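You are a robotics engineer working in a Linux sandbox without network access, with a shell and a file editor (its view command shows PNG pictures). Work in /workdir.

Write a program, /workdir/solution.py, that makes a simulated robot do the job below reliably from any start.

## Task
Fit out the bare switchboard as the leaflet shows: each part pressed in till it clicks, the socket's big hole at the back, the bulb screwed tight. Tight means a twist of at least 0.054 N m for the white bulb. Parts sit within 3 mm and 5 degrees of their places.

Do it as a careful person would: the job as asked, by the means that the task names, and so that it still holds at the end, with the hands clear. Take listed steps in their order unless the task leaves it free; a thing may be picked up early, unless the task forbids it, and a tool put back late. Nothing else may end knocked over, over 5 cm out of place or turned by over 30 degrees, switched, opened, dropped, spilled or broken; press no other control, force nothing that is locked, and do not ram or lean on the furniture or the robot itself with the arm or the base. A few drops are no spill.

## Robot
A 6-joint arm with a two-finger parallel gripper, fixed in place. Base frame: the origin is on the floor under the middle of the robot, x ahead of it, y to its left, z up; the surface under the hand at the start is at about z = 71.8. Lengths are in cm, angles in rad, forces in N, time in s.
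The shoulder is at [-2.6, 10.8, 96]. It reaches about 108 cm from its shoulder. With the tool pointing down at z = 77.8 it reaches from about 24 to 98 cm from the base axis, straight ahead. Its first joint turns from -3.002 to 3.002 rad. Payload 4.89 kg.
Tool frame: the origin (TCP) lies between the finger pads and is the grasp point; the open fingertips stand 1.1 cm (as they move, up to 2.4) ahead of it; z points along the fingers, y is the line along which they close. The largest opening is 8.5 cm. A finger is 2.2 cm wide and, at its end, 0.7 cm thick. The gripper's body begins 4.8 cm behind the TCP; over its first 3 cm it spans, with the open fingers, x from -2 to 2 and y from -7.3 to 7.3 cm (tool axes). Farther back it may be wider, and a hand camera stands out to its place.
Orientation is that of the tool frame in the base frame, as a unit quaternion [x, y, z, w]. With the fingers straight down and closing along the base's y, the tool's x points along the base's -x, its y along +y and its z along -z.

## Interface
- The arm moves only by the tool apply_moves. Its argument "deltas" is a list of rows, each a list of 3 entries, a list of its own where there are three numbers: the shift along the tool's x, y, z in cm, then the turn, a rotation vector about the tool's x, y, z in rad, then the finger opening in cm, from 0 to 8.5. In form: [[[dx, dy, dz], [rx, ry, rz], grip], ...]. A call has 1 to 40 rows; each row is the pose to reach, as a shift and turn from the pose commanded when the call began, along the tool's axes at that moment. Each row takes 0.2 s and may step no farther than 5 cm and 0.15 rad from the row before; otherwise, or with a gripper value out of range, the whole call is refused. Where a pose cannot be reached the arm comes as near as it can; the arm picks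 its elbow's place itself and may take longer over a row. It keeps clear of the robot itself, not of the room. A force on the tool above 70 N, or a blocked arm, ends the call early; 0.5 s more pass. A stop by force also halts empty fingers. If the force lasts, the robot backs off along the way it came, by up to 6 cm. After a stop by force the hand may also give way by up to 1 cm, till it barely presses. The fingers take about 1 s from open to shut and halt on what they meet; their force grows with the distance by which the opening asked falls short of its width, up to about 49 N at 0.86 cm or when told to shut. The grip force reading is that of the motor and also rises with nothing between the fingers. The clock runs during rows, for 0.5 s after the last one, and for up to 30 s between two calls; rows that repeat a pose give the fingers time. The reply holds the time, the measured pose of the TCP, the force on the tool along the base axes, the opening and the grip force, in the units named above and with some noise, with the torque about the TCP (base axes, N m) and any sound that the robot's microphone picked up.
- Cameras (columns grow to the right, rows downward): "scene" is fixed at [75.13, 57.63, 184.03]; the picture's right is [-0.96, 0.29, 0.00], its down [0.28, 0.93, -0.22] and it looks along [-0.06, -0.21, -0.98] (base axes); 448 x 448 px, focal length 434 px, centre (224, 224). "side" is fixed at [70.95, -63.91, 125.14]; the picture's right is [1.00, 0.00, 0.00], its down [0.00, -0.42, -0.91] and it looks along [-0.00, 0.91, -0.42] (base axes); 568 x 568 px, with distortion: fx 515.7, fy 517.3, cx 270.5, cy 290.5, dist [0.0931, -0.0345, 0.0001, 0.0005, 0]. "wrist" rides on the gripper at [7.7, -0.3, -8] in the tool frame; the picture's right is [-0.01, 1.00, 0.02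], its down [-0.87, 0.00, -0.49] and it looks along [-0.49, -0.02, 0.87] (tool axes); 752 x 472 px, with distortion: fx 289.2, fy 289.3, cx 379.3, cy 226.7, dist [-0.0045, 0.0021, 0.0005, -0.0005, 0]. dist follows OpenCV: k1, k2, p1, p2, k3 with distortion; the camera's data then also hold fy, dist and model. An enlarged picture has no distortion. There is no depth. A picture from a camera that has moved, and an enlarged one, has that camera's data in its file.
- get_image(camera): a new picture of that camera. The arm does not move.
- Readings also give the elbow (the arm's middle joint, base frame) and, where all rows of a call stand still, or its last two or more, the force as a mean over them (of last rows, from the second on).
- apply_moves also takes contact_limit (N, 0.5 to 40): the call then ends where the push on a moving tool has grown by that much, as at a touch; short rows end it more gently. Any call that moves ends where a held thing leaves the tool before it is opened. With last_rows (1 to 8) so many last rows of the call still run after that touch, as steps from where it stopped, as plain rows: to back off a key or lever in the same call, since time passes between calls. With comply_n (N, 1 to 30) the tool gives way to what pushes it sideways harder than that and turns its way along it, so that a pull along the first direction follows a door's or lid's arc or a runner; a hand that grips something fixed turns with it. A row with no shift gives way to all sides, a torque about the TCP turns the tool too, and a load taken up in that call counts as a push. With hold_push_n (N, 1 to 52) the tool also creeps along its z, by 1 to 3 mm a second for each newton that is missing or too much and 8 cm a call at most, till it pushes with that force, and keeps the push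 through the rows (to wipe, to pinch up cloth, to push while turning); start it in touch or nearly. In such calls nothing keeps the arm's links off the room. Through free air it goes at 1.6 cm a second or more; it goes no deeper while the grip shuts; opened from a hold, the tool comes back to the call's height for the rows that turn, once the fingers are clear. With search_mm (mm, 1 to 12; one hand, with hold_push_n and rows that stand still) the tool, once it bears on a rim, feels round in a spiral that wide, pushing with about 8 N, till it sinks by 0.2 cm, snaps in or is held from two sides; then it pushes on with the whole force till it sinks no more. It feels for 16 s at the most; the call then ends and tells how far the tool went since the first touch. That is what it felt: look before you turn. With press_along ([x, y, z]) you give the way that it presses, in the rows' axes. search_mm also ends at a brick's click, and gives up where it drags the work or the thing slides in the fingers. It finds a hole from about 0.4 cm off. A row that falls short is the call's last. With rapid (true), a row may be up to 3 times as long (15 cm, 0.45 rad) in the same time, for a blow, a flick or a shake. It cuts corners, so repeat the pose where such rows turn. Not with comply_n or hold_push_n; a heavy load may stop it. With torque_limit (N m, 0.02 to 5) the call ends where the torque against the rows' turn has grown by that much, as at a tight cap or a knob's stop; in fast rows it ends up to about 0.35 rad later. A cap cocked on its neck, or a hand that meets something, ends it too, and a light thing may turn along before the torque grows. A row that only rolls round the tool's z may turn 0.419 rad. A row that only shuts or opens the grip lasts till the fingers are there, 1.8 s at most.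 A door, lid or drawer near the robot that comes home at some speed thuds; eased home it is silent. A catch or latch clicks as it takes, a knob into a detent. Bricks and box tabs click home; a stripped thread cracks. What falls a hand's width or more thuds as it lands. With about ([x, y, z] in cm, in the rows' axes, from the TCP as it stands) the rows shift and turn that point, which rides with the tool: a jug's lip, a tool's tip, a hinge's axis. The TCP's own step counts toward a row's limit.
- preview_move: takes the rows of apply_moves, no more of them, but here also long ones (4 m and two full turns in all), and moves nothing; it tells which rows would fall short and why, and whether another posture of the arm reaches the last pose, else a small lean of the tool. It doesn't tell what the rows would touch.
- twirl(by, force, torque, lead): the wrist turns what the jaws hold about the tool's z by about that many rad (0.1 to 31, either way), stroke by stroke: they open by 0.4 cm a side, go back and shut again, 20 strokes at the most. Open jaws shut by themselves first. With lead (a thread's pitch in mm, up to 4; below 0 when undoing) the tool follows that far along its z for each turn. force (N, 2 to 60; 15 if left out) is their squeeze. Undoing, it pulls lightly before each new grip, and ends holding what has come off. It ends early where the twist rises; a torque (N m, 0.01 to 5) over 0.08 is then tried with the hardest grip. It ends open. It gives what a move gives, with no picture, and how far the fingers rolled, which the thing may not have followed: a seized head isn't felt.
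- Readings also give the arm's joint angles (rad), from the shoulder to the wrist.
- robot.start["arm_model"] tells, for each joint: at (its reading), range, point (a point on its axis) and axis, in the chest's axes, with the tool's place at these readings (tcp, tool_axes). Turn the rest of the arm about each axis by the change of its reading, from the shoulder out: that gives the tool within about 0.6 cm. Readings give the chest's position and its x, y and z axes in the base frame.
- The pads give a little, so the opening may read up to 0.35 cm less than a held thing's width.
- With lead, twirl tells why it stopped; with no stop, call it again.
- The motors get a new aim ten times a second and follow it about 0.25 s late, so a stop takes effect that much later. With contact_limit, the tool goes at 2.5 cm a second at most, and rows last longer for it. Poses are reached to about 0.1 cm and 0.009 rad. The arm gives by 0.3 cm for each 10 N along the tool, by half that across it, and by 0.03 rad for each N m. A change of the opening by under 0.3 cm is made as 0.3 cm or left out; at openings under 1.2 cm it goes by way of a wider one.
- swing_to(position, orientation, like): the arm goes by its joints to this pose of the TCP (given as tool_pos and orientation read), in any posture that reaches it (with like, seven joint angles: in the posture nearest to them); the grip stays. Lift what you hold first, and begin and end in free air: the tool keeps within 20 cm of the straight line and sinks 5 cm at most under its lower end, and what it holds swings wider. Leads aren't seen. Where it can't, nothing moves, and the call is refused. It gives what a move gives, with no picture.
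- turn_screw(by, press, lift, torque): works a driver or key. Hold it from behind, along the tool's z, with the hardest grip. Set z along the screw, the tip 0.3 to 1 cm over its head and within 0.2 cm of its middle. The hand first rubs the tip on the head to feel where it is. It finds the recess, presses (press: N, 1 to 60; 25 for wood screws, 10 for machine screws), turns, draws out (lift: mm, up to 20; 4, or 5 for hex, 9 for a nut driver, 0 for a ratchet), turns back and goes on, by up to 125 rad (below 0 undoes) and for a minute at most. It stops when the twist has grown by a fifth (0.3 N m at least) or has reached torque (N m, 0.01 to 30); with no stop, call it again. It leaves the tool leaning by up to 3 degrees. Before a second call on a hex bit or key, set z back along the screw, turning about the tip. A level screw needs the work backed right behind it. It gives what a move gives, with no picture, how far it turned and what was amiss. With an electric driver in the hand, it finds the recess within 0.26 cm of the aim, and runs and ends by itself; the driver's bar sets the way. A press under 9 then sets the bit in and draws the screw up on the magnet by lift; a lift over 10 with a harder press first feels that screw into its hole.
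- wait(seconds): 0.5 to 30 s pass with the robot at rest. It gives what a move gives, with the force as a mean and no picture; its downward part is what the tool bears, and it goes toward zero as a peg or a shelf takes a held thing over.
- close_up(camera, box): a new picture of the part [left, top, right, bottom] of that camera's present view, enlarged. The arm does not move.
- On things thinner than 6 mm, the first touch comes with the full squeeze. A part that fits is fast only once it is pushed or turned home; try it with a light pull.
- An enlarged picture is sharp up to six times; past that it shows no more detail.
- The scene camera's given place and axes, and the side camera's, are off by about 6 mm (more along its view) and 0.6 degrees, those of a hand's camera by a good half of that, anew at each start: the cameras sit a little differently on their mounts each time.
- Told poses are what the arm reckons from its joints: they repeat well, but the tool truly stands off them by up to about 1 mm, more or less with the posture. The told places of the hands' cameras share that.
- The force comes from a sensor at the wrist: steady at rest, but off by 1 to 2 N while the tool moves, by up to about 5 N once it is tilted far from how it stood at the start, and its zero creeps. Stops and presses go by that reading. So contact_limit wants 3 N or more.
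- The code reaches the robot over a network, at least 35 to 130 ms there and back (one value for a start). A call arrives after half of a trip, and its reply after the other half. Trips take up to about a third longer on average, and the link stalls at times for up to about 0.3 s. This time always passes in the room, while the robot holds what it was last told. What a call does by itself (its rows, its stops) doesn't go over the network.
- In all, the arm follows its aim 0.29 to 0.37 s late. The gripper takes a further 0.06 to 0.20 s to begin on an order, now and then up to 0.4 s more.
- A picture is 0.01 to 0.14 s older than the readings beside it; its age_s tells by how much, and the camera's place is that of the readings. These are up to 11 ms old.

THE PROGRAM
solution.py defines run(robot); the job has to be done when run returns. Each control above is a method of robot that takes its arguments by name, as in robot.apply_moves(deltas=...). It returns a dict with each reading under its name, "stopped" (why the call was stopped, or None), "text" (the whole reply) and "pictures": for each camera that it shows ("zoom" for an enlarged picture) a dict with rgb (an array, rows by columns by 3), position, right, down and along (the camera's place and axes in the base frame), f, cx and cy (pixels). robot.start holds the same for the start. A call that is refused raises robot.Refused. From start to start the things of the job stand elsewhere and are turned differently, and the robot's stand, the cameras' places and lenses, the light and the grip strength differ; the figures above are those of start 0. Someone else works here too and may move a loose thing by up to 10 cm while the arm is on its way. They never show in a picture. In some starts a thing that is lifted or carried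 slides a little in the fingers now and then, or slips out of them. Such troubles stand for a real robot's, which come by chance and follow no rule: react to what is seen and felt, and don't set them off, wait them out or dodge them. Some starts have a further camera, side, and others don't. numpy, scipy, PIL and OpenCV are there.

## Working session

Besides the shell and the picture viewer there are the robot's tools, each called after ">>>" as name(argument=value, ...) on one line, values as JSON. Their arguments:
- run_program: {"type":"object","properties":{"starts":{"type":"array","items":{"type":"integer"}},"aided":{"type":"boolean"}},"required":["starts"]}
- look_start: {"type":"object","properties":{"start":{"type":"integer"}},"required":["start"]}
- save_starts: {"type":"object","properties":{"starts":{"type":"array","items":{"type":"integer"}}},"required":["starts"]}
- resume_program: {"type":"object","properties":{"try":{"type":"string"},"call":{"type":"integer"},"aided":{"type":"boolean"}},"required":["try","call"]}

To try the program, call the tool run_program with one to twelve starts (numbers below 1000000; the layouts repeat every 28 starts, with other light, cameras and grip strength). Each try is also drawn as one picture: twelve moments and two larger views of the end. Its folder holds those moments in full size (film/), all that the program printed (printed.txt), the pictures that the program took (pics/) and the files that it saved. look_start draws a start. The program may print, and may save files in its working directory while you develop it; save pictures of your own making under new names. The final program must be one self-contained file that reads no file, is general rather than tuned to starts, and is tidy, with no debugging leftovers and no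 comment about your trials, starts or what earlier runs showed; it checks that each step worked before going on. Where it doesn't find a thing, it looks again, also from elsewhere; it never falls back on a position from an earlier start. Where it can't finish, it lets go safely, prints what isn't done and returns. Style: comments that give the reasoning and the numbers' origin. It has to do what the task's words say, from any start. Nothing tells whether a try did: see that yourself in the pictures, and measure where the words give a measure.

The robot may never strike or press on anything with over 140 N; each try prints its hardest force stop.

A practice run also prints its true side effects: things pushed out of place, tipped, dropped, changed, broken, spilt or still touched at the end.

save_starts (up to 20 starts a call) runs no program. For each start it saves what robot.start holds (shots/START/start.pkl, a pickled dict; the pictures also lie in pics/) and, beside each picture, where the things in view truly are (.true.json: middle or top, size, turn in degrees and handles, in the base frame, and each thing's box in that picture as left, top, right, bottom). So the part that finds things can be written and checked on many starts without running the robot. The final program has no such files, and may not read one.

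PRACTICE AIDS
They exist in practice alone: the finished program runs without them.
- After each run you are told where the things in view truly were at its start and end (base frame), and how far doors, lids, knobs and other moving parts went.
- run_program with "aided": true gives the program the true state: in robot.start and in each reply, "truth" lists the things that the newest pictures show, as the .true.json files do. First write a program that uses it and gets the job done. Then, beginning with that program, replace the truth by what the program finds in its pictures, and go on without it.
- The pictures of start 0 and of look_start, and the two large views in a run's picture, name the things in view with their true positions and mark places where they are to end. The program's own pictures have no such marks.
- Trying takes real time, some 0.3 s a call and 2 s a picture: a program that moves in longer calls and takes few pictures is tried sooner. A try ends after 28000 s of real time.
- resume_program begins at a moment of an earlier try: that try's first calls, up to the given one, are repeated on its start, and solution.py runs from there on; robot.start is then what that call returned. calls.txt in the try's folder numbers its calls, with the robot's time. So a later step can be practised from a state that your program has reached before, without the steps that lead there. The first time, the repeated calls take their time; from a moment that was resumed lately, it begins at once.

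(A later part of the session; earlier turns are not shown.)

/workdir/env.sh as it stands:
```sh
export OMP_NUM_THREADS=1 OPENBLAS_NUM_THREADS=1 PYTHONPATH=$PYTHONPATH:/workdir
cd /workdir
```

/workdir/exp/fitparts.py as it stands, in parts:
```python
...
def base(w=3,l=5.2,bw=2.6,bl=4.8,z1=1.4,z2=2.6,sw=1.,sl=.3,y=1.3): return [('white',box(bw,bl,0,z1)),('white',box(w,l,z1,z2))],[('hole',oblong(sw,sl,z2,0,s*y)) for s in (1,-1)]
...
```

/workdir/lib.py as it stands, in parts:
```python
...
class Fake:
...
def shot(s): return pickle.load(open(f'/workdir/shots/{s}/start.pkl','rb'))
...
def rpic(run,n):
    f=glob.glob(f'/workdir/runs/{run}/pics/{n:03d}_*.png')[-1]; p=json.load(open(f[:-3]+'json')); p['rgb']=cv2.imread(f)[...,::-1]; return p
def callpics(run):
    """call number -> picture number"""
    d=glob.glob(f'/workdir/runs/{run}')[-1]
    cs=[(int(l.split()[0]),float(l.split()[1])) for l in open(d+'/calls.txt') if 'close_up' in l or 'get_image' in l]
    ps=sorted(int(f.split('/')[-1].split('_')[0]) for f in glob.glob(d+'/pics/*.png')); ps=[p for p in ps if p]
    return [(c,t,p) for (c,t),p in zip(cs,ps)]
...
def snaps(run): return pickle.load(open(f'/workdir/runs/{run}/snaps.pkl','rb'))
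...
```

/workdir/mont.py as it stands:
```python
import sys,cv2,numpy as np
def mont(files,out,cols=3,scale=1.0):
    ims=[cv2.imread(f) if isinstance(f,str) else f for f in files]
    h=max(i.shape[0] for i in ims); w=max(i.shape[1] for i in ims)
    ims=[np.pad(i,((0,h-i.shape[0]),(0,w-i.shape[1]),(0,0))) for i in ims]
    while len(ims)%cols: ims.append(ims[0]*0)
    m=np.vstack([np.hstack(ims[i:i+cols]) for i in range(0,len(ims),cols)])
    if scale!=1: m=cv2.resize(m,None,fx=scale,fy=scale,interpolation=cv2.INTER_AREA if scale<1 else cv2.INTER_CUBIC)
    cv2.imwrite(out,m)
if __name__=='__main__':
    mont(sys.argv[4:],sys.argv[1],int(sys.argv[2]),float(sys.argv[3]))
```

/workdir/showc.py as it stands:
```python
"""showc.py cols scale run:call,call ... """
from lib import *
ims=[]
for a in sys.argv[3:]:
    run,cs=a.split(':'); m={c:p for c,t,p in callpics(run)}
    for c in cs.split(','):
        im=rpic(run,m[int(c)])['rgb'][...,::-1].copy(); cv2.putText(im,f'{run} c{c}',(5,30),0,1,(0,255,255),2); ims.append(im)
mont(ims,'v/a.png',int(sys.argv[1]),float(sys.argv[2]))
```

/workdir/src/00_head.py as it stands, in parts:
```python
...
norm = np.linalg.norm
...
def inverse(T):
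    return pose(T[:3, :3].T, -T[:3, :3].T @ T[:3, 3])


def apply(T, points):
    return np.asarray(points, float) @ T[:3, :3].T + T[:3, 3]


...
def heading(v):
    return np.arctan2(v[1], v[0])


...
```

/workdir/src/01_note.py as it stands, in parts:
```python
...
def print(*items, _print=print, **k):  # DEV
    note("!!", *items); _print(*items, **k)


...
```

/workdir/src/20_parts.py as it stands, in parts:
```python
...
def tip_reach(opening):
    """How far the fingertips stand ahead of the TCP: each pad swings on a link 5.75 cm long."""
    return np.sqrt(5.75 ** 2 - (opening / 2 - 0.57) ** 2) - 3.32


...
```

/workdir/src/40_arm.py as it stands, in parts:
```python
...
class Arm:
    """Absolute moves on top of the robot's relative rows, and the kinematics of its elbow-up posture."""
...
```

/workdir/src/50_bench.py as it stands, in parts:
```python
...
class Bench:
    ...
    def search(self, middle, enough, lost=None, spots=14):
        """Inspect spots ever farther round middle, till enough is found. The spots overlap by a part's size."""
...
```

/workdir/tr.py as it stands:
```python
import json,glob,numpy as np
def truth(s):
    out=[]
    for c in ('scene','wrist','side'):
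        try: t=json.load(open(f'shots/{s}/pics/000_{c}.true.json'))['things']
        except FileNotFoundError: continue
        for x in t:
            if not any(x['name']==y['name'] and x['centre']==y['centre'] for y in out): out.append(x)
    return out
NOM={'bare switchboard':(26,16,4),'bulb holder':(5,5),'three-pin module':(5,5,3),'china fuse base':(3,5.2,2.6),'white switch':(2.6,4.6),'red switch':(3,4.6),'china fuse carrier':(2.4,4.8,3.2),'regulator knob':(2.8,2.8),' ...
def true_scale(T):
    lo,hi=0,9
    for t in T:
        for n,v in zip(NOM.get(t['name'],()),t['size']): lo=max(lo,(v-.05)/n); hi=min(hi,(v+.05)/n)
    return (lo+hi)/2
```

```bash
cd /workdir && sed -n 251,470p src/70_job.py; cat src/99_dev.py; cat lib.py
```

```text
    def screw(self, part):
        """Screw in the bulb that stands in its holder. True once it stays put against the twist asked for."""
        arm, (_, width, middle, _) = self.arm, part.kind["grips"][0]
        opening = width * self.scale + 1.8
        home = self.over_seat(part, (middle[2] - 1.1) * self.scale, opening, sweep=np.arange(-2, 2.1, 0.5))
        if arm.move(shifted(home, self.THREAD * Z), 0.5, contact_limit=5):
            raise Trouble("the hand met something over the bulb")
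        tight = False
        for _ in range(6):
            reply = arm.call("twirl", by=10, force=20, torque=self.TWIST, lead=2.5)
            note("    twirl", reply["stopped"], reply["fingers rolled"], (arm.pose - home)[:3, 3])
            tight = "torque asked" in (reply["stopped"] or "") and reply["fingers rolled"] < 0.4
            if tight:
                break
        arm.jaws(opening)
        arm.rise(5.5, 1.0)
        return tight

    def seated(self, part):
        """Whether two fresh views show the part in its seat, to within 2 mm and 3 degrees."""
        seat = inverse(self.board) @ self.nearest_seat(part)
        self.arm.opening = WIDE_OPEN
        views = [self.look(part.middle, 7, side) for side in (0.35, -0.35)]
        if not self.check_board(*views):
            self.locate_board()
            views = [self.look(apply(self.board @ seat, part.shape.middle), 7, side) for side in (0.35, -0.35)]
        others = [(board_shape(self.scale), self.board)] + [(other.shape, self.board @ other.pose) for other in self.fitted]
        seen = ranked([part.at(shifted(self.board @ seat, up * Z)).refit(views, (0.3, 0.15, 0.1), others, slack=(0.01, 0.01, 0.05, 1, 1, 1))
                       for up in (0, 0.4, 0.8)])[0]
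        off = inverse(self.board @ seat) @ seen.pose
        note("    seated", seen.score, off[:3, 3], turn_vector(off))
        part.pose = seen.pose
        return seen.score > 0.4 and norm(apply(off, part.shape.middle) - part.shape.middle) < 0.22 and tilt(off) < 0.05

    # ---- moving the board

    def slide_board(self, way):
        """Slide the board by the wall between two empty front holes, or else by a part fitted there."""
        arm, planner = self.arm, Planner(self.arm, self.ground())
        if len(self.fitted) < 6:
            width = 3.46 * self.scale
            tools = [self.board @ pose(turn(Z * yaw) @ DOWN @ turn(Y * angle), np.multiply((-2.35, -4, -1.1), self.scale))
                     @ pose(place=-tip_reach(width) * Z) for yaw in (np.pi / 2, -np.pi / 2) for angle in (0, 0.2, -0.2, 0.4, -0.4)]
            handles = [(2 * lean(T), T, width) for T in tools]
        else:
            part = self.fitted[5:7][-1]
            tools = [(self.board @ part.pose @ grasp.pose, grasp) for grasp in grasps(part.name, self.scale) if lean(grasp.pose) < 0.7]
            handles = [(2 * lean(T) + grasp.cost, T, grasp.width) for T, grasp in tools if planner.ground.hand_gap(T, grasp.width + 0.8) > 0.1]
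        cost, T, width = min(((cost + planner.strain(T) + planner.strain(shifted(T, way)), T, width) for cost, T, width in handles),
                             key=lambda item: item[0], default=(np.inf, None, 0))
        if cost == np.inf:
            raise Trouble("the switchboard can't be gripped")
        handle = inverse(self.board) @ T
        arm.opening = width + 0.8
        self.travel(shifted(T, 4 * Z))
        self.require_board()
        if arm.move(self.board @ handle, 0.5, contact_limit=5):
            raise Trouble("the hand met something over the switchboard")
        arm.jaws(0)
        start = arm.pose[:3, 3]
        arm.move(shifted(arm.aim, way), 0.4, contact_limit=25)
        note("    slid", way, arm.pose[:3, 3] - start, arm.force, arm.state["stopped"])
        arm.follow([shifted(arm.aim, (arm.pose - arm.aim)[:3, 3])] * 2)  # let the arm unwind before the fingers open
        moved = (arm.pose[:3, 3] - start) * [1, 1, 0]
        self.board, self.slid = shifted(self.board, moved), self.slid + moved
        arm.jaws(width + 0.8)
        arm.rise(5, 1.0)
        self.locate_board()

    def bring_within_reach(self):
        """The bulb can only be screwed from straight above. If a seat is too far for that, draw the board nearer
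        by the shortest way that brushes nothing."""
        tops = self.on_board([(x, y, 12.5 if name == "bulb" else 8) for name, (x, y, _) in STEPS[len(self.fitted):]])

        def within(way, bend):
            return all(self.arm.joints(pose(DOWN, top + way), least_bend=bend) is not None for top in tops)

        if within(0, 0.25):
            return
        ground, ways = self.ground(with_board=False), []
        rim = self.on_board([point for point, _, _ in along_outline(oblong(26.6, 16.6, 0.2 - BOARD_HEIGHT), 0.5)])
        for angle in np.radians(range(-50, 51, 10)):
            direction = turn(Z * angle) @ self.inward(self.board[:3, 3])
            way = next((direction * far for far in np.arange(1, 22, 0.5) if within(direction * far, 0.38)), None)
            if way is not None:
                brushed = sum((ground.gaps(rim + way * share, ground.tight) < 0).sum() for share in (0.33, 0.67, 1))
                ways.append((norm(way) + 0.3 * brushed, way))
        if not ways:
            raise Trouble("the switchboard is out of reach")
        self.slide_board(min(ways, key=lambda item: item[0])[1])

    # ---- the steps

    def make_room(self, part):
        """No grasp is free: set the nearest neighbour aside that can be gripped."""
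        for other in sorted(self.loose, key=lambda other: norm(other.middle - part.middle))[1:4]:
            ground = self.ground(other)
            targets = [target for target in self.rests(other, ground, [Z] + flanks(other.name)) if norm(target.pose[:3, 3] - part.middle) > 9]
            plan = Planner(self.arm, ground).plan(other, targets, self.REST_LEAN)
            if plan and norm(other.middle - part.middle) < 9:
                self.pick(other, plan)
                self.clutter.append(other.middle)  # so that it isn't put back there
                self.set_down()
                self.last_seen = part.middle
                return
        raise Trouble(f"there is no way to grip the {part.name}")

    def choose(self, part):
        """(Plan, whether it leads straight to the seat). A part that lies awkwardly is first stood up on the tray."""
        ground = self.ground(part)
        planner = Planner(self.arm, ground)
        # The bulb's cap finds the wide bore at any lean of the tool, and the bulb doesn't stand safely by itself.
        direct = planner.plan(part, self.seats(part), self.REST_LEAN if part.name == "bulb" else self.SEAT_LEAN)
        if direct and (tilt(part.pose) < 0.6 or part.name == "bulb"):
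            return direct, True
        goals = self.seats(part) if part.name == "bulb" else self.rests(part, ground, [Z])
        detour = planner.plan(part, goals, self.REST_LEAN, direct.cost if direct else 7)
        if detour or direct:
            return detour or direct, not detour
        # It can't even be stood up from where it is: lay it down first in a place and way from which it can.
        lying = [target.pose for target in self.rests(part, ground, flanks(part.name))]
        onward = Planner(self.arm, ground, margin=0.12).plans(part, lying, goals, self.REST_LEAN, 7, within=1.2)
        return planner.plan(part, [Target(plan.frame, plan.cost, 0.15) for plan in onward], self.REST_LEAN, 16), False

    def advance(self, name):
        """Take the next part one move nearer to being fitted. True once it is."""
        clicks = self.arm.clicks
        if self.held:
            part = self.insert() if self.held.name == name else self.set_down()
        else:
            self.bring_within_reach()
            self.arm.opening = WIDE_OPEN
            part = self.find(name, self.last_seen)
            self.last_seen, off = part.middle, inverse(self.nearest_seat(part)) @ part.pose
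            if norm(off[:2, 3]) > 0.4 or off[2, 3] > part.kind["depth"] * self.scale - 0.15 or norm(turn_vector(off)) > 0.2:
                plan, direct = self.choose(part)
                if plan is None and self.clutter:  # what isn't a part may be a mere stain; the hand feels its way
                    self.clutter = []
                    plan, direct = self.choose(part)
                if plan is None:
                    return self.make_room(part)
                note("    plan", direct, plan.cost, np.degrees([lean(part.pose @ plan.grasp.pose), lean(plan.target.pose @ plan.grasp.pose)]), plan.grasp.width, plan.opening)
                self.pick(part, plan)
                part = self.insert() if direct else self.set_down()
        if part is None:
            return False
        fast = self.screw(part) if name == "bulb" else True
        if name != "bulb" and self.arm.clicks == clicks:
            self.press(part)
        if not (self.seated(part) and fast):
            raise Trouble(f"the {name} is not home yet")
        self.loose.remove(part)
        self.fitted.append(part.at(inverse(self.board) @ self.nearest_seat(part)))
        return True

    def recover(self, keep):
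        """Get clear after a mishap and take stock. A part still in the fingers is kept there or set down."""
        arm = self.arm
        arm.stay()
        if self.held and (arm.width < 0.6 or arm.state["grasp_force"] < 4):
            print(f"The {self.held.name} has slipped out of the fingers.")
            self.held, self.last_seen = None, arm.pose[:3, 3]
        if abs(arm.force[2]) > 8:
            arm.ease()
        arm.rise(max(0.5, self.table + 16 - arm.pose[2, 3]), 1.5)
        self.locate_board()
        if self.held and not (keep and self.holding()):
            self.held_width = arm.width
            self.set_down()

    def fit_next(self):
        name, troubles = self.wanted()[0], 0
        self.last_seen = self.tray[:3, 3]
        note("==", name, self.arm.state["time"], time.process_time())
        mishap = False
        for _ in range(14):
            try:
                if mishap:
                    self.recover(keep=troubles % 3 > 0)
                mishap = False
                if self.advance(name):
                    return
            except Lost:
                raise
            except (Trouble, self.arm.robot.Refused) as trouble:
                print(f"Trying again: {trouble}.")
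                mishap, troubles = True, troubles + 1
        raise Trouble(f"the {name} could not be fitted")

    def put_board_back(self):
        for share in (1, 0.8, 0.6):
            try:
                if norm(self.slid) > 2.5:
                    self.slide_board(-share * self.slid)
            except Trouble as trouble:
                print(f"Trying again: {trouble}.")
                self.recover(keep=False)

    def leave(self):
        """End with empty fingers, well over the work."""
        if self.held:
            self.recover(keep=False)
        self.put_board_back()
        self.arm.rise(max(0.5, self.table + 25 - self.arm.pose[2, 3]))


def run(robot):
    job = Job(robot)
    try:
        job.look_round()
        job.survey()
        while job.wanted():
            job.fit_next()
    except (Trouble, robot.Refused) as trouble:
        print(f"Giving up: {trouble}.")
    try:
        job.leave()
    except (Trouble, robot.Refused) as trouble:
        print(f"Could not tidy up: {trouble}.")
    print("Not fitted: " + ", ".join(job.wanted()) + "." if job.wanted() else "All parts are fitted, and the bulb is tight.")


def run(robot, _run=run, _init=Job.__init__):  # DEV
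    def init(j, r):
        _init(j, r); Tap.job = j
        if RESUME:
            restore(j, pickle.loads(base64.b64decode(RESUME))); j.look_round = j.survey = lambda: None
    Job.__init__ = init
    try:
        _run(Tap(robot))
    except Exception:
        note(traceback.format_exc()); raise
    finally:
        note("end", time.process_time())
        open("log.txt", "w").write("\n".join(Tap.log) + "\n"); pickle.dump(Tap.snaps, open("snaps.pkl", "wb"))
import glob,pickle,sys,time,json
for _f in sorted(glob.glob('/workdir/src/*.py')): exec(compile(open(_f).read(),_f,'exec'))
from mont import mont
from tr import truth,true_scale
np.set_printoptions(precision=2,suppress=True,linewidth=200)
cv2.setNumThreads(1)
TN={'three-pin module':'socket','china fuse base':'fuse base','fan regulator':'regulator','china fuse carrier':'fuse carrier','regulator knob':'knob','blue adaptor':'adaptor','white bulb':'bulb'}
def draw(sh,T,v,im=None,col=(0,255,0)):
    im=v.rgb[...,::-1].copy() if im is None else im
    idx,_=sh.edges_seen(apply(inverse(T),v.eye)); d=sh.tangent[idx]*sh.length[idx,None]*.3
    for a,b in zip(v.project(apply(T,sh.point[idx]-d)),v.project(apply(T,sh.point[idx]+d))): cv2.line(im,tuple((a*16).astype(int)),tuple((b*16).astype(int)),col,1,cv2.LINE_AA,4)
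    return im
class Fake:
    def __init__(s,start): s.start=start
def shot(s): return pickle.load(open(f'/workdir/shots/{s}/start.pkl','rb'))
def load(run):
    d=pickle.load(open(glob.glob(f'/workdir/runs/{run}')[-1]+'/data.pkl','rb'))
    for p in d['pics']: p['rgb']=cv2.imdecode(p['rgb'],1)
    return d
def hview(d,i):
    p=d['pics'][i]; v=View(p,d['mount']); tool=v.told@inverse(d['bracket'])
    for lo,hi in hand_boxes(np.clip(p['grip'],0,8.5))[:12]: v.cover(apply(tool,grid(*zip(lo-.08,hi+.08))))
    return v
def shade(v): return (v.rgb[...,::-1]*(.55+.45*v.free[...,None])+(1-v.free[...,None])*[60,0,0]).astype('u1').copy()
def rpic(run,n):
    f=glob.glob(f'/workdir/runs/{run}/pics/{n:03d}_*.png')[-1]; p=json.load(open(f[:-3]+'json')); p['rgb']=cv2.imread(f)[...,::-1]; return p
def callpics(run):
    """call number -> picture number"""
    d=glob.glob(f'/workdir/runs/{run}')[-1]
    cs=[(int(l.split()[0]),float(l.split()[1])) for l in open(d+'/calls.txt') if 'close_up' in l or 'get_image' in l]
    ps=sorted(int(f.split('/')[-1].split('_')[0]) for f in glob.glob(d+'/pics/*.png')); ps=[p for p in ps if p]
    return [(c,t,p) for (c,t),p in zip(cs,ps)]
import re
def rig(run):
    d=glob.glob(f'/workdir/runs/{run}')[-1]; s=shot(int(run.split('start')[1])); a=Arm(Fake(s)); br=inverse(a.pose)@camera_pose(s['pictures']['wrist'])
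    L=open(d+'/printed.txt').read(); x=np.array(re.findall(r'calibration \[(.*?)\]',L)[-1].split(),float); t=float(re.search(r'touch (\S+)',L).group(1))
    return br,shifted(pose(turn(x[4:7]),x[7:10]),-t*br[2,:3])
def snaps(run): return pickle.load(open(f'/workdir/runs/{run}/snaps.pkl','rb'))
def jobat(run,call):
    d=snaps(run)[call]; j=Job.__new__(Job); j.arm=Arm(Fake(shot(0))); j.eyes=Eyes.__new__(Eyes); j.eyes.bracket=d['bracket']; j.eyes.arm=j.arm; restore(j,d); j.arm.state=dict(j.arm.state,grip_width=d['width']); return j
def viewat(run,call):
    return jobat(run,call).eyes.from_hand(rpic(run,[p for c,t,p in callpics(run) if c==call][0]))
```

```bash
cd /workdir && . ./env.sh && cat > exp/c1.py <<'E'
from lib import *
def cast(rgb):
    rgb = cv2.blur(rgb, (3, 3)).astype(np.float32) + 1
    grey = np.vstack([rgb[(rgb.min(2) > 0.65 * rgb.max(2)) & (rgb.max(2) < 245) & (rgb.min(2) > 40)], np.ones((99, 3))])
    return np.median(grey / grey.mean(1, keepdims=True), 0)
for s in (0,2,4,7,10,13,19,23,26):
    run=f'013_start{s}'; cp=callpics(run)
    cs=np.array([cast(np.ascontiguousarray(rpic(run,p)['rgb'])) for c,t,p in cp[:40]])
    print(s,'start',cast(shot(s)['pictures']['wrist']['rgb']),'lens',cs[0],'front',cs[2],'med',np.median(cs[2:],0),'min',cs[2:].min(0),'max',cs[2:].max(0))
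E
python3 exp/c1.py; head -12 runs/013_start2/calls.txt; grep -n "lamp" runs/013_start2/log.txt | head -20
```

```text
0 start [1.05 1.05 0.9 ] lens [1.05 1.05 0.9 ] front [1.04 1.06 0.9 ] med [1.05 1.   0.95] min [1.02 0.96 0.85] max [1.19 1.06 0.99]
2 start [1.02 0.99 0.99] lens [1.02 0.99 0.99] front [1.02 0.99 0.99] med [1.   1.05 0.96] min [0.97 0.99 0.77] max [1.14 1.09 0.99]
4 start [1.06 1.   0.93] lens [1.06 1.   0.93] front [1.06 1.   0.93] med [1.05 0.98 0.97] min [1.02 0.97 0.84] max [1.2  1.   0.99]
7 start [1.02 1.06 0.91] lens [1.02 1.06 0.91] front [1.02 1.06 0.91] med [1.06 1.04 0.89] min [1.02 1.04 0.86] max [1.09 1.06 0.91]
10 start [1.12 0.98 0.9 ] lens [1.12 0.98 0.9 ] front [1.11 0.98 0.9 ] med [1.06 1.05 0.9 ] min [1.02 0.98 0.81] max [1.18 1.06 0.93]
13 start [1.   1.04 0.95] lens [1.   1.04 0.95] front [1.   1.05 0.95] med [1.06 0.99 0.95] min [1.   0.97 0.94] max [1.08 1.05 0.98]
19 start [1.02 1.04 0.94] lens [1.02 1.04 0.94] front [1.02 1.03 0.95] med [1.05 0.99 0.96] min [1.02 0.99 0.94] max [1.06 1.03 0.98]
23 start [1.06 0.99 0.95] lens [1.06 0.99 0.95] front [1.06 0.99 0.95] med [1.02 1.03 0.95] min [0.99 0.99 0.92] max [1.06 1.03 0.98]
26 start [1.09 1.   0.91] lens [1.09 1.   0.91] front [1.08 1.   0.91] med [1.04 1.02 0.94] min [1.03 1.   0.87] max [1.09 1.04 0.95]
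1 0.1 s get_image
2 0.2 s get_image
3 5.2 s apply_moves
4 5.3 s get_image
5 9.5 s apply_moves
6 9.6 s close_up
7 13.3 s apply_moves
8 13.4 s close_up
9 17.1 s apply_moves
10 17.2 s close_up
11 22.5 s apply_moves
12 24.1 s apply_moves
10:36     seen [('fuse base', 0.93, 0), ('white switch', 0.88, 0), ('knob', 0.95, 0), ('red switch', 0.9, 0), ('pilot lamp', 0.87, 89), ('white switch', 0.91, 0)] 0
56:128 == pilot lamp 214.0 33.9
57:132     seen [('pilot lamp', 0.82, 89), ('white switch', 0.88, 0)] 0
66:151 !! Looking for the pilot lamp.
68:157     seen [('knob', 0.97, 0), ('white switch', 0.89, 0), ('red switch', 0.91, 0), ('pilot lamp', 0.94, 0)] 0
70:161 !! Looking for the pilot lamp.
75:175     seen [('white switch', 0.88, 0), ('red switch', 0.9, 0), ('pilot lamp', 0.87, 0), ('white switch', 0.91, 0), ('knob', 0.97, 0)] 0
77:179 !! Looking for the pilot lamp.
88:217     seen [('red switch', 0.98, 0), ('pilot lamp', 0.95, 0), ('white switch', 0.89, 0), ('knob', 0.95, 0)] 1
90:221 !! Giving up: the pilot lamp is nowhere to be seen.
91:222 !! Not fitted: pilot lamp, white switch, white switch, regulator, red switch, fuse carrier, knob, adaptor, bulb.
```

```bash
cd /workdir && . ./env.sh && cat >> exp/c1.py <<'E'
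    print('   ',' '.join(f'{c[0]:.2f}/{c[2]:.2f}' for c in cs[3:24]))
E
python3 exp/c1.py | grep -v start; python3 showc.py 3 0.6 013_start2:6,8,10,157,159,161
```

```text
    1.06/0.95 1.08/0.94 1.06/0.95 1.06/0.94 1.09/0.91 1.10/0.90 1.05/0.95 1.04/0.96 1.05/0.96 1.04/0.96 1.05/0.96 1.05/0.96 1.05/0.96 1.05/0.96 1.04/0.96 1.04/0.95 1.05/0.95 1.07/0.94 1.04/0.96 1.05/0.95 1.07/0.94
    0.98/0.97 1.00/0.96 0.98/0.97 0.99/0.96 1.00/0.94 1.01/0.94 0.98/0.96 0.99/0.97 1.11/0.82 1.11/0.82 0.98/0.97 0.98/0.96 0.99/0.97 0.99/0.97 1.13/0.78 1.13/0.79 1.14/0.77 1.00/0.96 0.98/0.98 0.99/0.96 0.98/0.97
    1.04/0.98 1.05/0.97 1.04/0.98 1.05/0.97 1.05/0.96 1.05/0.97 1.05/0.97 1.04/0.97 1.19/0.85 1.18/0.85 1.05/0.97 1.04/0.97 1.05/0.97 1.06/0.97 1.20/0.84 1.19/0.84 1.20/0.84 1.03/0.98 1.05/0.97 1.05/0.97 1.05/0.97
    1.06/0.90 1.06/0.89 1.07/0.89 1.06/0.89 1.07/0.89 1.08/0.88 1.07/0.89 1.05/0.90 1.06/0.89 1.06/0.89 1.07/0.89 1.06/0.89 1.04/0.91 1.06/0.89 1.06/0.89 1.06/0.89 1.06/0.89 1.06/0.89 1.07/0.89 1.08/0.88 1.06/0.88
    1.04/0.91 1.06/0.89 1.04/0.91 1.06/0.90 1.07/0.89 1.07/0.88 1.07/0.89 1.04/0.90 1.07/0.89 1.16/0.83 1.06/0.90 1.06/0.90 1.06/0.89 1.07/0.89 1.02/0.93 1.03/0.92 1.06/0.89 1.04/0.90 1.04/0.90 1.04/0.90 1.04/0.90
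    1.06/0.95 1.05/0.96 1.07/0.95 1.06/0.96 1.06/0.96 1.05/0.95 1.06/0.96 1.05/0.96 1.06/0.95 1.06/0.95 1.06/0.97 1.05/0.97 1.07/0.95 1.07/0.95 1.07/0.94 1.06/0.95 1.07/0.94 1.06/0.96 1.06/0.95 1.05/0.95 1.05/0.96
    1.05/0.96 1.05/0.96 1.05/0.96 1.05/0.95 1.05/0.94 1.05/0.96 1.05/0.94 1.04/0.97 1.04/0.96 1.05/0.96 1.05/0.95 1.05/0.95 1.05/0.97 1.05/0.97 1.05/0.96 1.05/0.96 1.04/0.96 1.05/0.96 1.05/0.96 1.05/0.96 1.06/0.94
    1.01/0.96 1.02/0.96 1.03/0.96 1.03/0.95 1.04/0.92 1.05/0.93 1.03/0.96 1.01/0.96 1.02/0.95 1.03/0.94 1.02/0.95 1.01/0.96 1.02/0.96 1.02/0.96 1.00/0.98 1.00/0.97 1.04/0.94 1.03/0.95 0.99/0.98 1.01/0.96 1.03/0.95
    1.04/0.95 1.04/0.94 1.04/0.94 1.05/0.93 1.04/0.94 1.04/0.94 1.04/0.94 1.04/0.95 1.04/0.94 1.04/0.94 1.05/0.93 1.04/0.94 1.05/0.94 1.05/0.94 1.04/0.94 1.04/0.94 1.06/0.92 1.06/0.93 1.03/0.95 1.03/0.95 1.04/0.95
```

View /workdir/v/a.png

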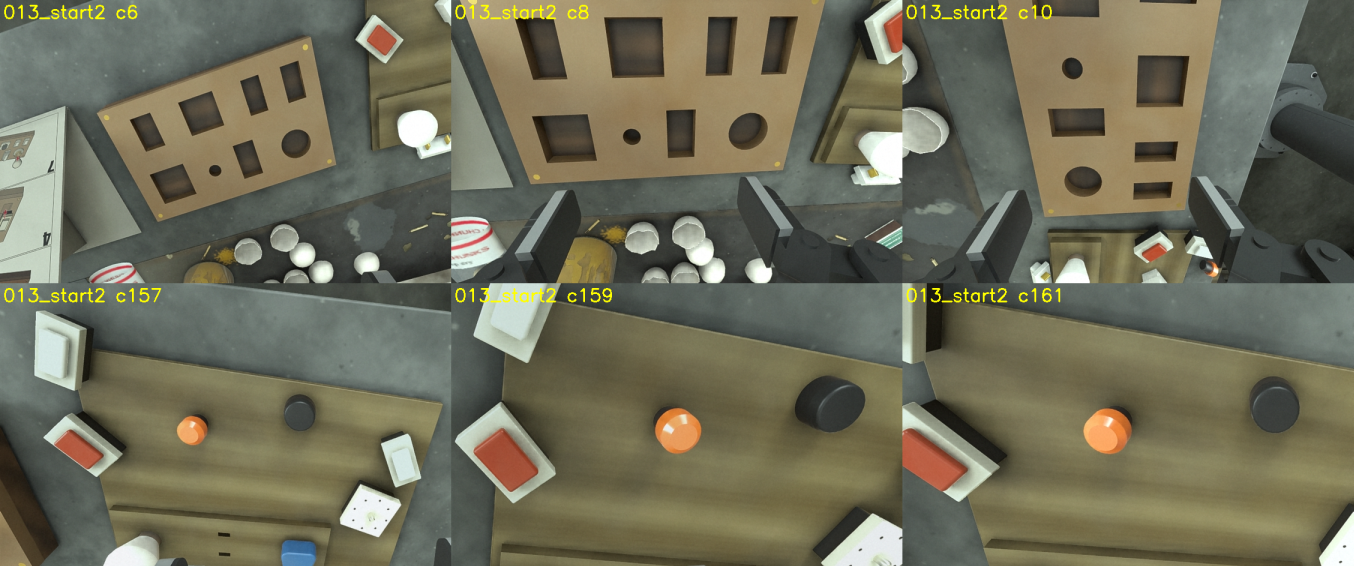

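```bash
cd /workdir && . ./env.sh && cat runs/013_start11/log.txt | head; python3 - <<'E'
from lib import *
S=snaps('013_start11')
for c in (3,):
    d=S[c]; print(d['reply']['text'][:900]); print(len(d['call'][1]['deltas']), d['board'][:3,3])
for s in range(28):
    st=shot(s); a=Arm(Fake(st)); p=np.array(st['tool_pos']); 
    tr=truth(s)
    b=[t for t in tr if 'board' in t][0] if isinstance(tr,dict) else None
    print(s,p,round(norm(p[:2]-a.base[:2])),round(np.degrees(heading(p-a.base))), b and np.array(tr[b].get('middle',tr[b].get('top'))), np.round(st['joint angles'],1))
E
```

```text
4 leaflet 0.29 [59.75 34.2  71.8 ] -0.87 0.93
6 leaflet 0.39 [37.09 57.4  71.73] -0.87 1.02
8 leaflet 0.07 [55.69  4.3  71.8 ] -2.63 1.1
10 leaflet 0.32 [52.8  42.39 71.8 ] -0.87 0.89
10 !! Giving up: the leaflet was not found.
11 !! Not fitted: bulb holder, socket, fuse base, pilot lamp, white switch, white switch, regulator, red switch, fuse carrier, knob, adaptor, bulb.
11 end 8.63
time: 4.2
tool_pos: [12.25, 38.94, 101.23]
orientation: [-0.001, 1.0, 0.025, 0.004]
contact_force: [-0.5, 0.2, -0.1]
ft_torque: [-0.04, -0.06, 0.0]
grip_width: 8.53
grasp_force: 0.1
joint angles: [1.054, -0.276, 0.0, 2.157, 1.93, 1.553, 1.052]
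elbow: [-0.29, -9.7, 136.88]
out of reach, approached as far as the arm can: row 2 (row 2: the arm would meet the robot's body; short by 2.3 cm and 0.017 rad)
joints allow a turn about the tool's z of: [1.92, -4.014]
chest position: [0.01, -0.0, 96.0]
chest axes: [[1.0, 0.0, 0.0], [0.0, 1.0, 0.0], [0.0, 0.0, 1.0]]
16 [77.66 37.32 81.08]
0 [ 41.39  45.   103.46] 57 52 None [0.7 0.2 0.  1.6 1.8 1.6 0.7]
1 [53.62 16.36 98.18] 50 19 None [0.1 0.1 0.  1.9 2.  1.6 0.1]
2 [ 49.68  15.97 108.61] 47 20 None [ 0.1 -0.1  0.   1.8  1.7  1.6  0.1]
3 [52.63 19.31 99.97] 50 23 None [0.1 0.1 0.  1.9 1.9 1.6 0.1]
4 [28.92 47.85 98.47] 53 64 None [0.9 0.1 0.  1.9 2.  1.6 0.9]
5 [ 48.24  42.9  103.22] 60 45 None [0.6 0.3 0.  1.6 1.8 1.6 0.6]
6 [17.29 41.66 99.65] 43 75 None [ 1.  -0.1  0.   2.1  1.9  1.6  1. ]
7 [ 35.18  34.32 101.6 ] 45 50 None [ 0.6 -0.1  0.   2.   1.9  1.6  0.6]
8 [59.83 10.83 98.92] 55 11 None [-0.   0.2  0.   1.8  2.   1.6 -0. ]
9 [53.77 15.77 99.24] 50 18 None [0.  0.1 0.  1.9 2.  1.6 0. ]
10 [ 19.09  55.65 103.06] 57 77 None [1.1 0.2 0.  1.7 1.8 1.6 1.1]
11 [  7.3   42.67 100.63] 43 88 None [ 1.2 -0.2  0.   2.1  1.9  1.6  1.2]
12 [ 40.86  28.36 104.35] 45 39 None [ 0.4 -0.1  0.   1.9  1.8  1.6  0.4]
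13 [ 43.76  -0.77 101.99] 38 -1 None [-0.4 -0.3  0.   2.1  1.8  1.6 -0.4]
14 [ 33.39  53.29 100.26] 60 63 None [0.9 0.3 0.  1.6 1.9 1.6 0.9]
15 [ 10.04  58.13 102.52] 58 86 None [1.3 0.2 0.  1.6 1.8 1.6 1.3]
16 [ 56.08  18.69 103.21] 53 20 None [0.1 0.1 0.  1.8 1.9 1.6 0.1]
17 [ 15.2   40.75 102.31] 42 77 None [ 1.  -0.2  0.   2.1  1.9  1.6  1. ]
18 [37.32 44.74 98.4 ] 55 55 None [0.7 0.2 0.  1.8 2.  1.6 0.7]
19 [50.17 25.02 98.54] 51 30 None [0.2 0.1 0.  1.9 2.  1.6 0.2]
20 [ 43.89  22.81 103.74] 44 31 None [ 0.2 -0.1  0.   2.   1.8  1.6  0.2]
21 [ 62.91   7.73 103.98] 57 8 None [-0.1  0.2  0.   1.6  1.8  1.6 -0.1]
22 [ 45.22  -4.95 103.83] 40 -7 None [-0.5 -0.3  0.   2.1  1.8  1.6 -0.5]
23 [ 20.81  40.5  101.31] 43 70 None [ 0.9 -0.1  0.   2.   1.9  1.6  0.9]
24 [ 19.85  40.33 104.16] 43 71 None [ 0.9 -0.2  0.   2.   1.8  1.6  0.9]
25 [33.87 51.11 98.92] 58 61 None [0.8 0.2 0.  1.7 1.9 1.6 0.8]
26 [ 62.88  -5.57 103.3 ] 57 -6 None [-0.3  0.2  0.   1.7  1.8  1.6 -0.3]
27 [ 59.92   1.37 107.93] 54 1 None [-0.2  0.1  0.   1.6  1.7  1.6 -0.2]
```

```bash
cd /workdir && . ./env.sh && ls runs/013_start11 runs/013_start11/film | head -30; python3 - <<'E'
from lib import *
import glob
# all "out of reach" replies in all runs
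for r in sorted(glob.glob('runs/01[23]_*')):
    S=snaps(r.split('/')[1])
    lo=min((d['reply']['joint angles'][1],d['reply']['joint angles'][0]) for d in S.values() if 'joint angles' in d['reply'])
    print(r,'min lift',lo)
    for c,d in S.items():
        t=d['reply'].get('text','')
        if 'out of reach' in t or 'short' in t: print('  ',c,d['reply']['joint angles'],[l for l in t.splitlines() if 'short' in l][0][:150])
a=Arm(Fake(shot(11))); print(a.base,a.limits,a.upper,a.fore,a.aside,a.wrist,a.hand)
E
```

```text
runs/013_start11:
calls.txt
film
film.png
log.txt
pics
printed.txt
snaps.pkl
solution.py

runs/013_start11/film:
00_0s.png
01_0s.png
02_0s.png
03_0s.png
04_0s.png
05_7s.png
06_7s.png
07_12s.png
08_12s.png
09_12s.png
10_14s.png
11_14s.pngTraceback (most recent call last):
  File "<stdin>", line 5, in <module>
  File "/workdir/lib.py", line 38, in snaps
    def snaps(run): return pickle.load(open(f'/workdir/runs/{run}/snaps.pkl','rb'))
                                       ~~~~^^^^^^^^^^^^^^^^^^^^^^^^^^^^^^^^^^^^^^^
FileNotFoundError: [Errno 2] No such file or directory: '/workdir/runs/012_start1/snaps.pkl'
```

```bash
cd /workdir && . ./env.sh && python3 - <<'E'
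from lib import *
import glob
for r in sorted(glob.glob('runs/013_*')):
    S=snaps(r.split('/')[1])
    lo=min((d['reply']['joint angles'][1],d['reply']['joint angles'][0]) for d in S.values() if 'joint angles' in d['reply'])
    print(r,'min lift',lo)
    for c,d in S.items():
        t=d['reply'].get('text','')
        if 'out of reach' in t or 'short' in t: print('  ',c,d['reply']['joint angles'],[l for l in t.splitlines() if 'short' in l][0][:150])
a=Arm(Fake(shot(11))); print(a.base,a.limits.T,a.upper,a.fore,a.aside,a.wrist,a.hand)
im=[cv2.imread(f) for f in sorted(glob.glob('runs/013_start11/film/*'))[5:7]]
print(im[0].shape); cv2.imwrite('v/a.png',im[0])
E
```

```text
runs/013_start0 min lift (-0.182, -0.202)
runs/013_start10 min lift (-0.183, -0.305)
runs/013_start11 min lift (-0.276, 1.054)
   3 [1.054, -0.276, 0.0, 2.157, 1.93, 1.553, 1.052] out of reach, approached as far as the arm can: row 2 (row 2: the arm would meet the robot's body; short by 2.3 cm and 0.017 rad)
   5 [1.054, -0.274, 0.0, 2.155, 1.93, 1.555, 1.054] out of reach, approached as far as the arm can: row 1 (row 1: the arm would meet the robot's body; short by 3.1 cm and 0.105 rad)
   7 [1.054, -0.274, 0.0, 2.155, 1.93, 1.555, 1.054] out of reach, approached as far as the arm can: row 1 (row 1: the arm would meet the robot's body; short by 4.5 cm and 0.035 rad)
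   9 [1.054, -0.274, 0.0, 2.155, 1.93, 1.555, 1.054] out of reach, approached as far as the arm can: row 1 (row 1: the arm would meet the robot's body; short by 4.4 cm and 0.052 rad)
   11 [1.054, -0.274, 0.0, 2.155, 1.93, 1.555, 1.054] out of reach, approached as far as the arm can: row 1 (row 1: the arm would meet the robot's body; short by 0.5 cm and 0.0 rad)
runs/013_start13 min lift (-0.183, -0.195)
runs/013_start19 min lift (-0.183, -0.089)
runs/013_start2 min lift (-0.182, -0.126)
runs/013_start23 min lift (-0.183, -0.099)
runs/013_start26 min lift (-0.185, -0.314)
runs/013_start4 min lift (-0.183, -0.295)
runs/013_start7 min lift (-0.183, -0.232)
[ 6.01  0.   96.  ] [[-2.91 -1.6   0.    0.09 -1.09 -2.91 -2.99]
 [ 2.91  1.89  0.    2.8   4.7   2.91  2.99]] 42.499215545932195 39.20383389419132 13.40334 9.99577 24.200686
(400, 640, 3)
```

View /workdir/v/a.png

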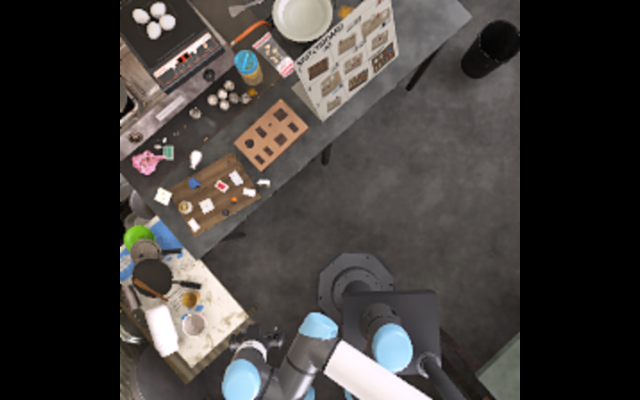

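```bash
cd /workdir && . ./env.sh && python3 - <<'E'
from lib import *
import glob
for r in sorted(glob.glob('runs/013_*')):
    L=open(r+'/log.txt').read().splitlines(); S=snaps(r.split('/')[1]); cur=None; out=[]; pres=[]
    for l in L:
        c=int(l.split()[0]) if l.split()[0].isdigit() else 0
        if ' == ' in l: cur=' '.join(l.split()[2:-2])
        m=re.search(r'held (\S+) (\S+) \[(.*?)\] \[(.*?)\]',l)
        if m:
            d=np.array(m.group(3).split(),float)
            if norm(d[::2])>0.12: out.append(f'{c}:{cur[:9]} {d[0]:.2f},{d[2]:.2f} p{m.group(4).split()[1]} s{m.group(2)}')
        if 'heard' in l and ('snap' in l) and S[c]['held'] is None: pres.append(f"{cur}:{S[c]['call'][1].get('hold_push_n')}")
    print(r[9:],'; '.join(out)); print('     pressed:',pres)
E
```

```text
start0 
     pressed: []
start10 218:white swi 0.04,0.15 p0.4 s0.72; 338:fuse carr 0.66,0.68 p-17.4 s0.59
     pressed: []
start11 
     pressed: []
start13 
     pressed: []
start19 
     pressed: []
start2 
     pressed: []
start23 
     pressed: []
start26 306:red switc -0.03,0.39 p-0. s0.82; 504:bulb 0.00,-0.17 p0.3 s0.93
     pressed: ['socket:40']
start4 84:socket -0.00,0.40 p0.1 s0.87; 165:pilot lam 0.09,0.29 p0.4 s0.94
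     pressed: []
start7 
     pressed: ['red switch:20']
```

```bash
cd /workdir && . ./env.sh && python3 - <<'E'
from lib import *
for r in ('013_start0','013_start7','013_start26','013_start4'):
    S=snaps(r); prev=None
    for c,d in S.items():
        h=d['held']
        if h and 'grip_width' in d['reply']:
            w=d['reply']['grip_width']
            if prev and prev[0]==h[0] and abs(w-prev[1])>0.12 and d['opening']==prev[2]:
                tipz=apply(inverse(h[1]),[[0,0,tip_reach(prev[1])]])[0]
                print(r,c,h[0],prev[1],'->',w,'force',d['reply']['grasp_force'],'tips in part',tipz,'rows',len(d['call'][1].get('deltas',[])),d['reply']['stopped'], d['reply']['tool_pos'])
            prev=(h[0],w,d['opening'])
        elif not h: prev=None
    print({d['held'][0]:round(float(apply(inverse(d['held'][1]),[[0,0,tip_reach(d['held_width'])]])[0,2]/d['scale']),2) for d in S.values() if d['held']})
E
```

```text
013_start0 296 red switch 4.29 -> 0.83 force 0.3 tips in part [-0.    0.01  1.48] rows 15 stopped in row 12: the held thing left the tool; the commanded pose is now the measured one [74.34, 29.75, 83.22]
013_start0 297 red switch 0.83 -> 0.0 force 39.6 tips in part [-0.    0.01  1.27] rows 2 None [74.33, 29.76, 83.2]
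{'bulb holder': 2.52, 'socket': 1.66, 'fuse base': 1.56, 'pilot lamp': 1.51, 'white switch': 1.6, 'regulator': 1.59, 'red switch': 1.59}
013_start7 301 red switch 3.15 -> 2.13 force 50.8 tips in part [ 0.03 -0.05  1.63] rows 14 None [80.97, 32.65, 83.08]
013_start7 304 red switch 2.13 -> 0.0 force 37.7 tips in part [ 0.03 -0.05  1.56] rows 6 stopped in row 6: the held thing left the tool; the commanded pose is now the measured one [78.01, 41.39, 100.19]
{'bulb holder': 2.68, 'socket': 1.63, 'fuse base': 1.87, 'pilot lamp': 1.6, 'white switch': 1.5, 'regulator': 1.58, 'red switch': 1.39, 'fuse carrier': 1.87}
013_start26 624 bulb 4.08 -> 3.67 force 0.0 tips in part [-0.95  0.    4.05] rows 3 stopped in row 3: the held thing left the tool; the commanded pose is now the measured one [53.17, 50.76, 80.17]
013_start26 625 bulb 3.67 -> 3.79 force 0.1 tips in part [-0.99  0.    4.03] rows 2 None [53.17, 50.76, 80.16]
{'bulb holder': 2.54, 'socket': 2.43, 'fuse base': 1.58, 'pilot lamp': 1.49, 'white switch': 1.53, 'regulator': 1.55, 'red switch': 2.04, 'fuse carrier': 1.97, 'knob': 0.38, 'adaptor': 1.59, 'bulb': 4.38}
{'bulb holder': 2.52, 'socket': 2.02, 'fuse base': 1.63, 'pilot lamp': 1.6, 'white switch': 1.63, 'regulator': 1.63, 'red switch': 1.63, 'fuse carrier': 1.96, 'knob': 0.09, 'adaptor': 1.66, 'bulb': 3.89}
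```

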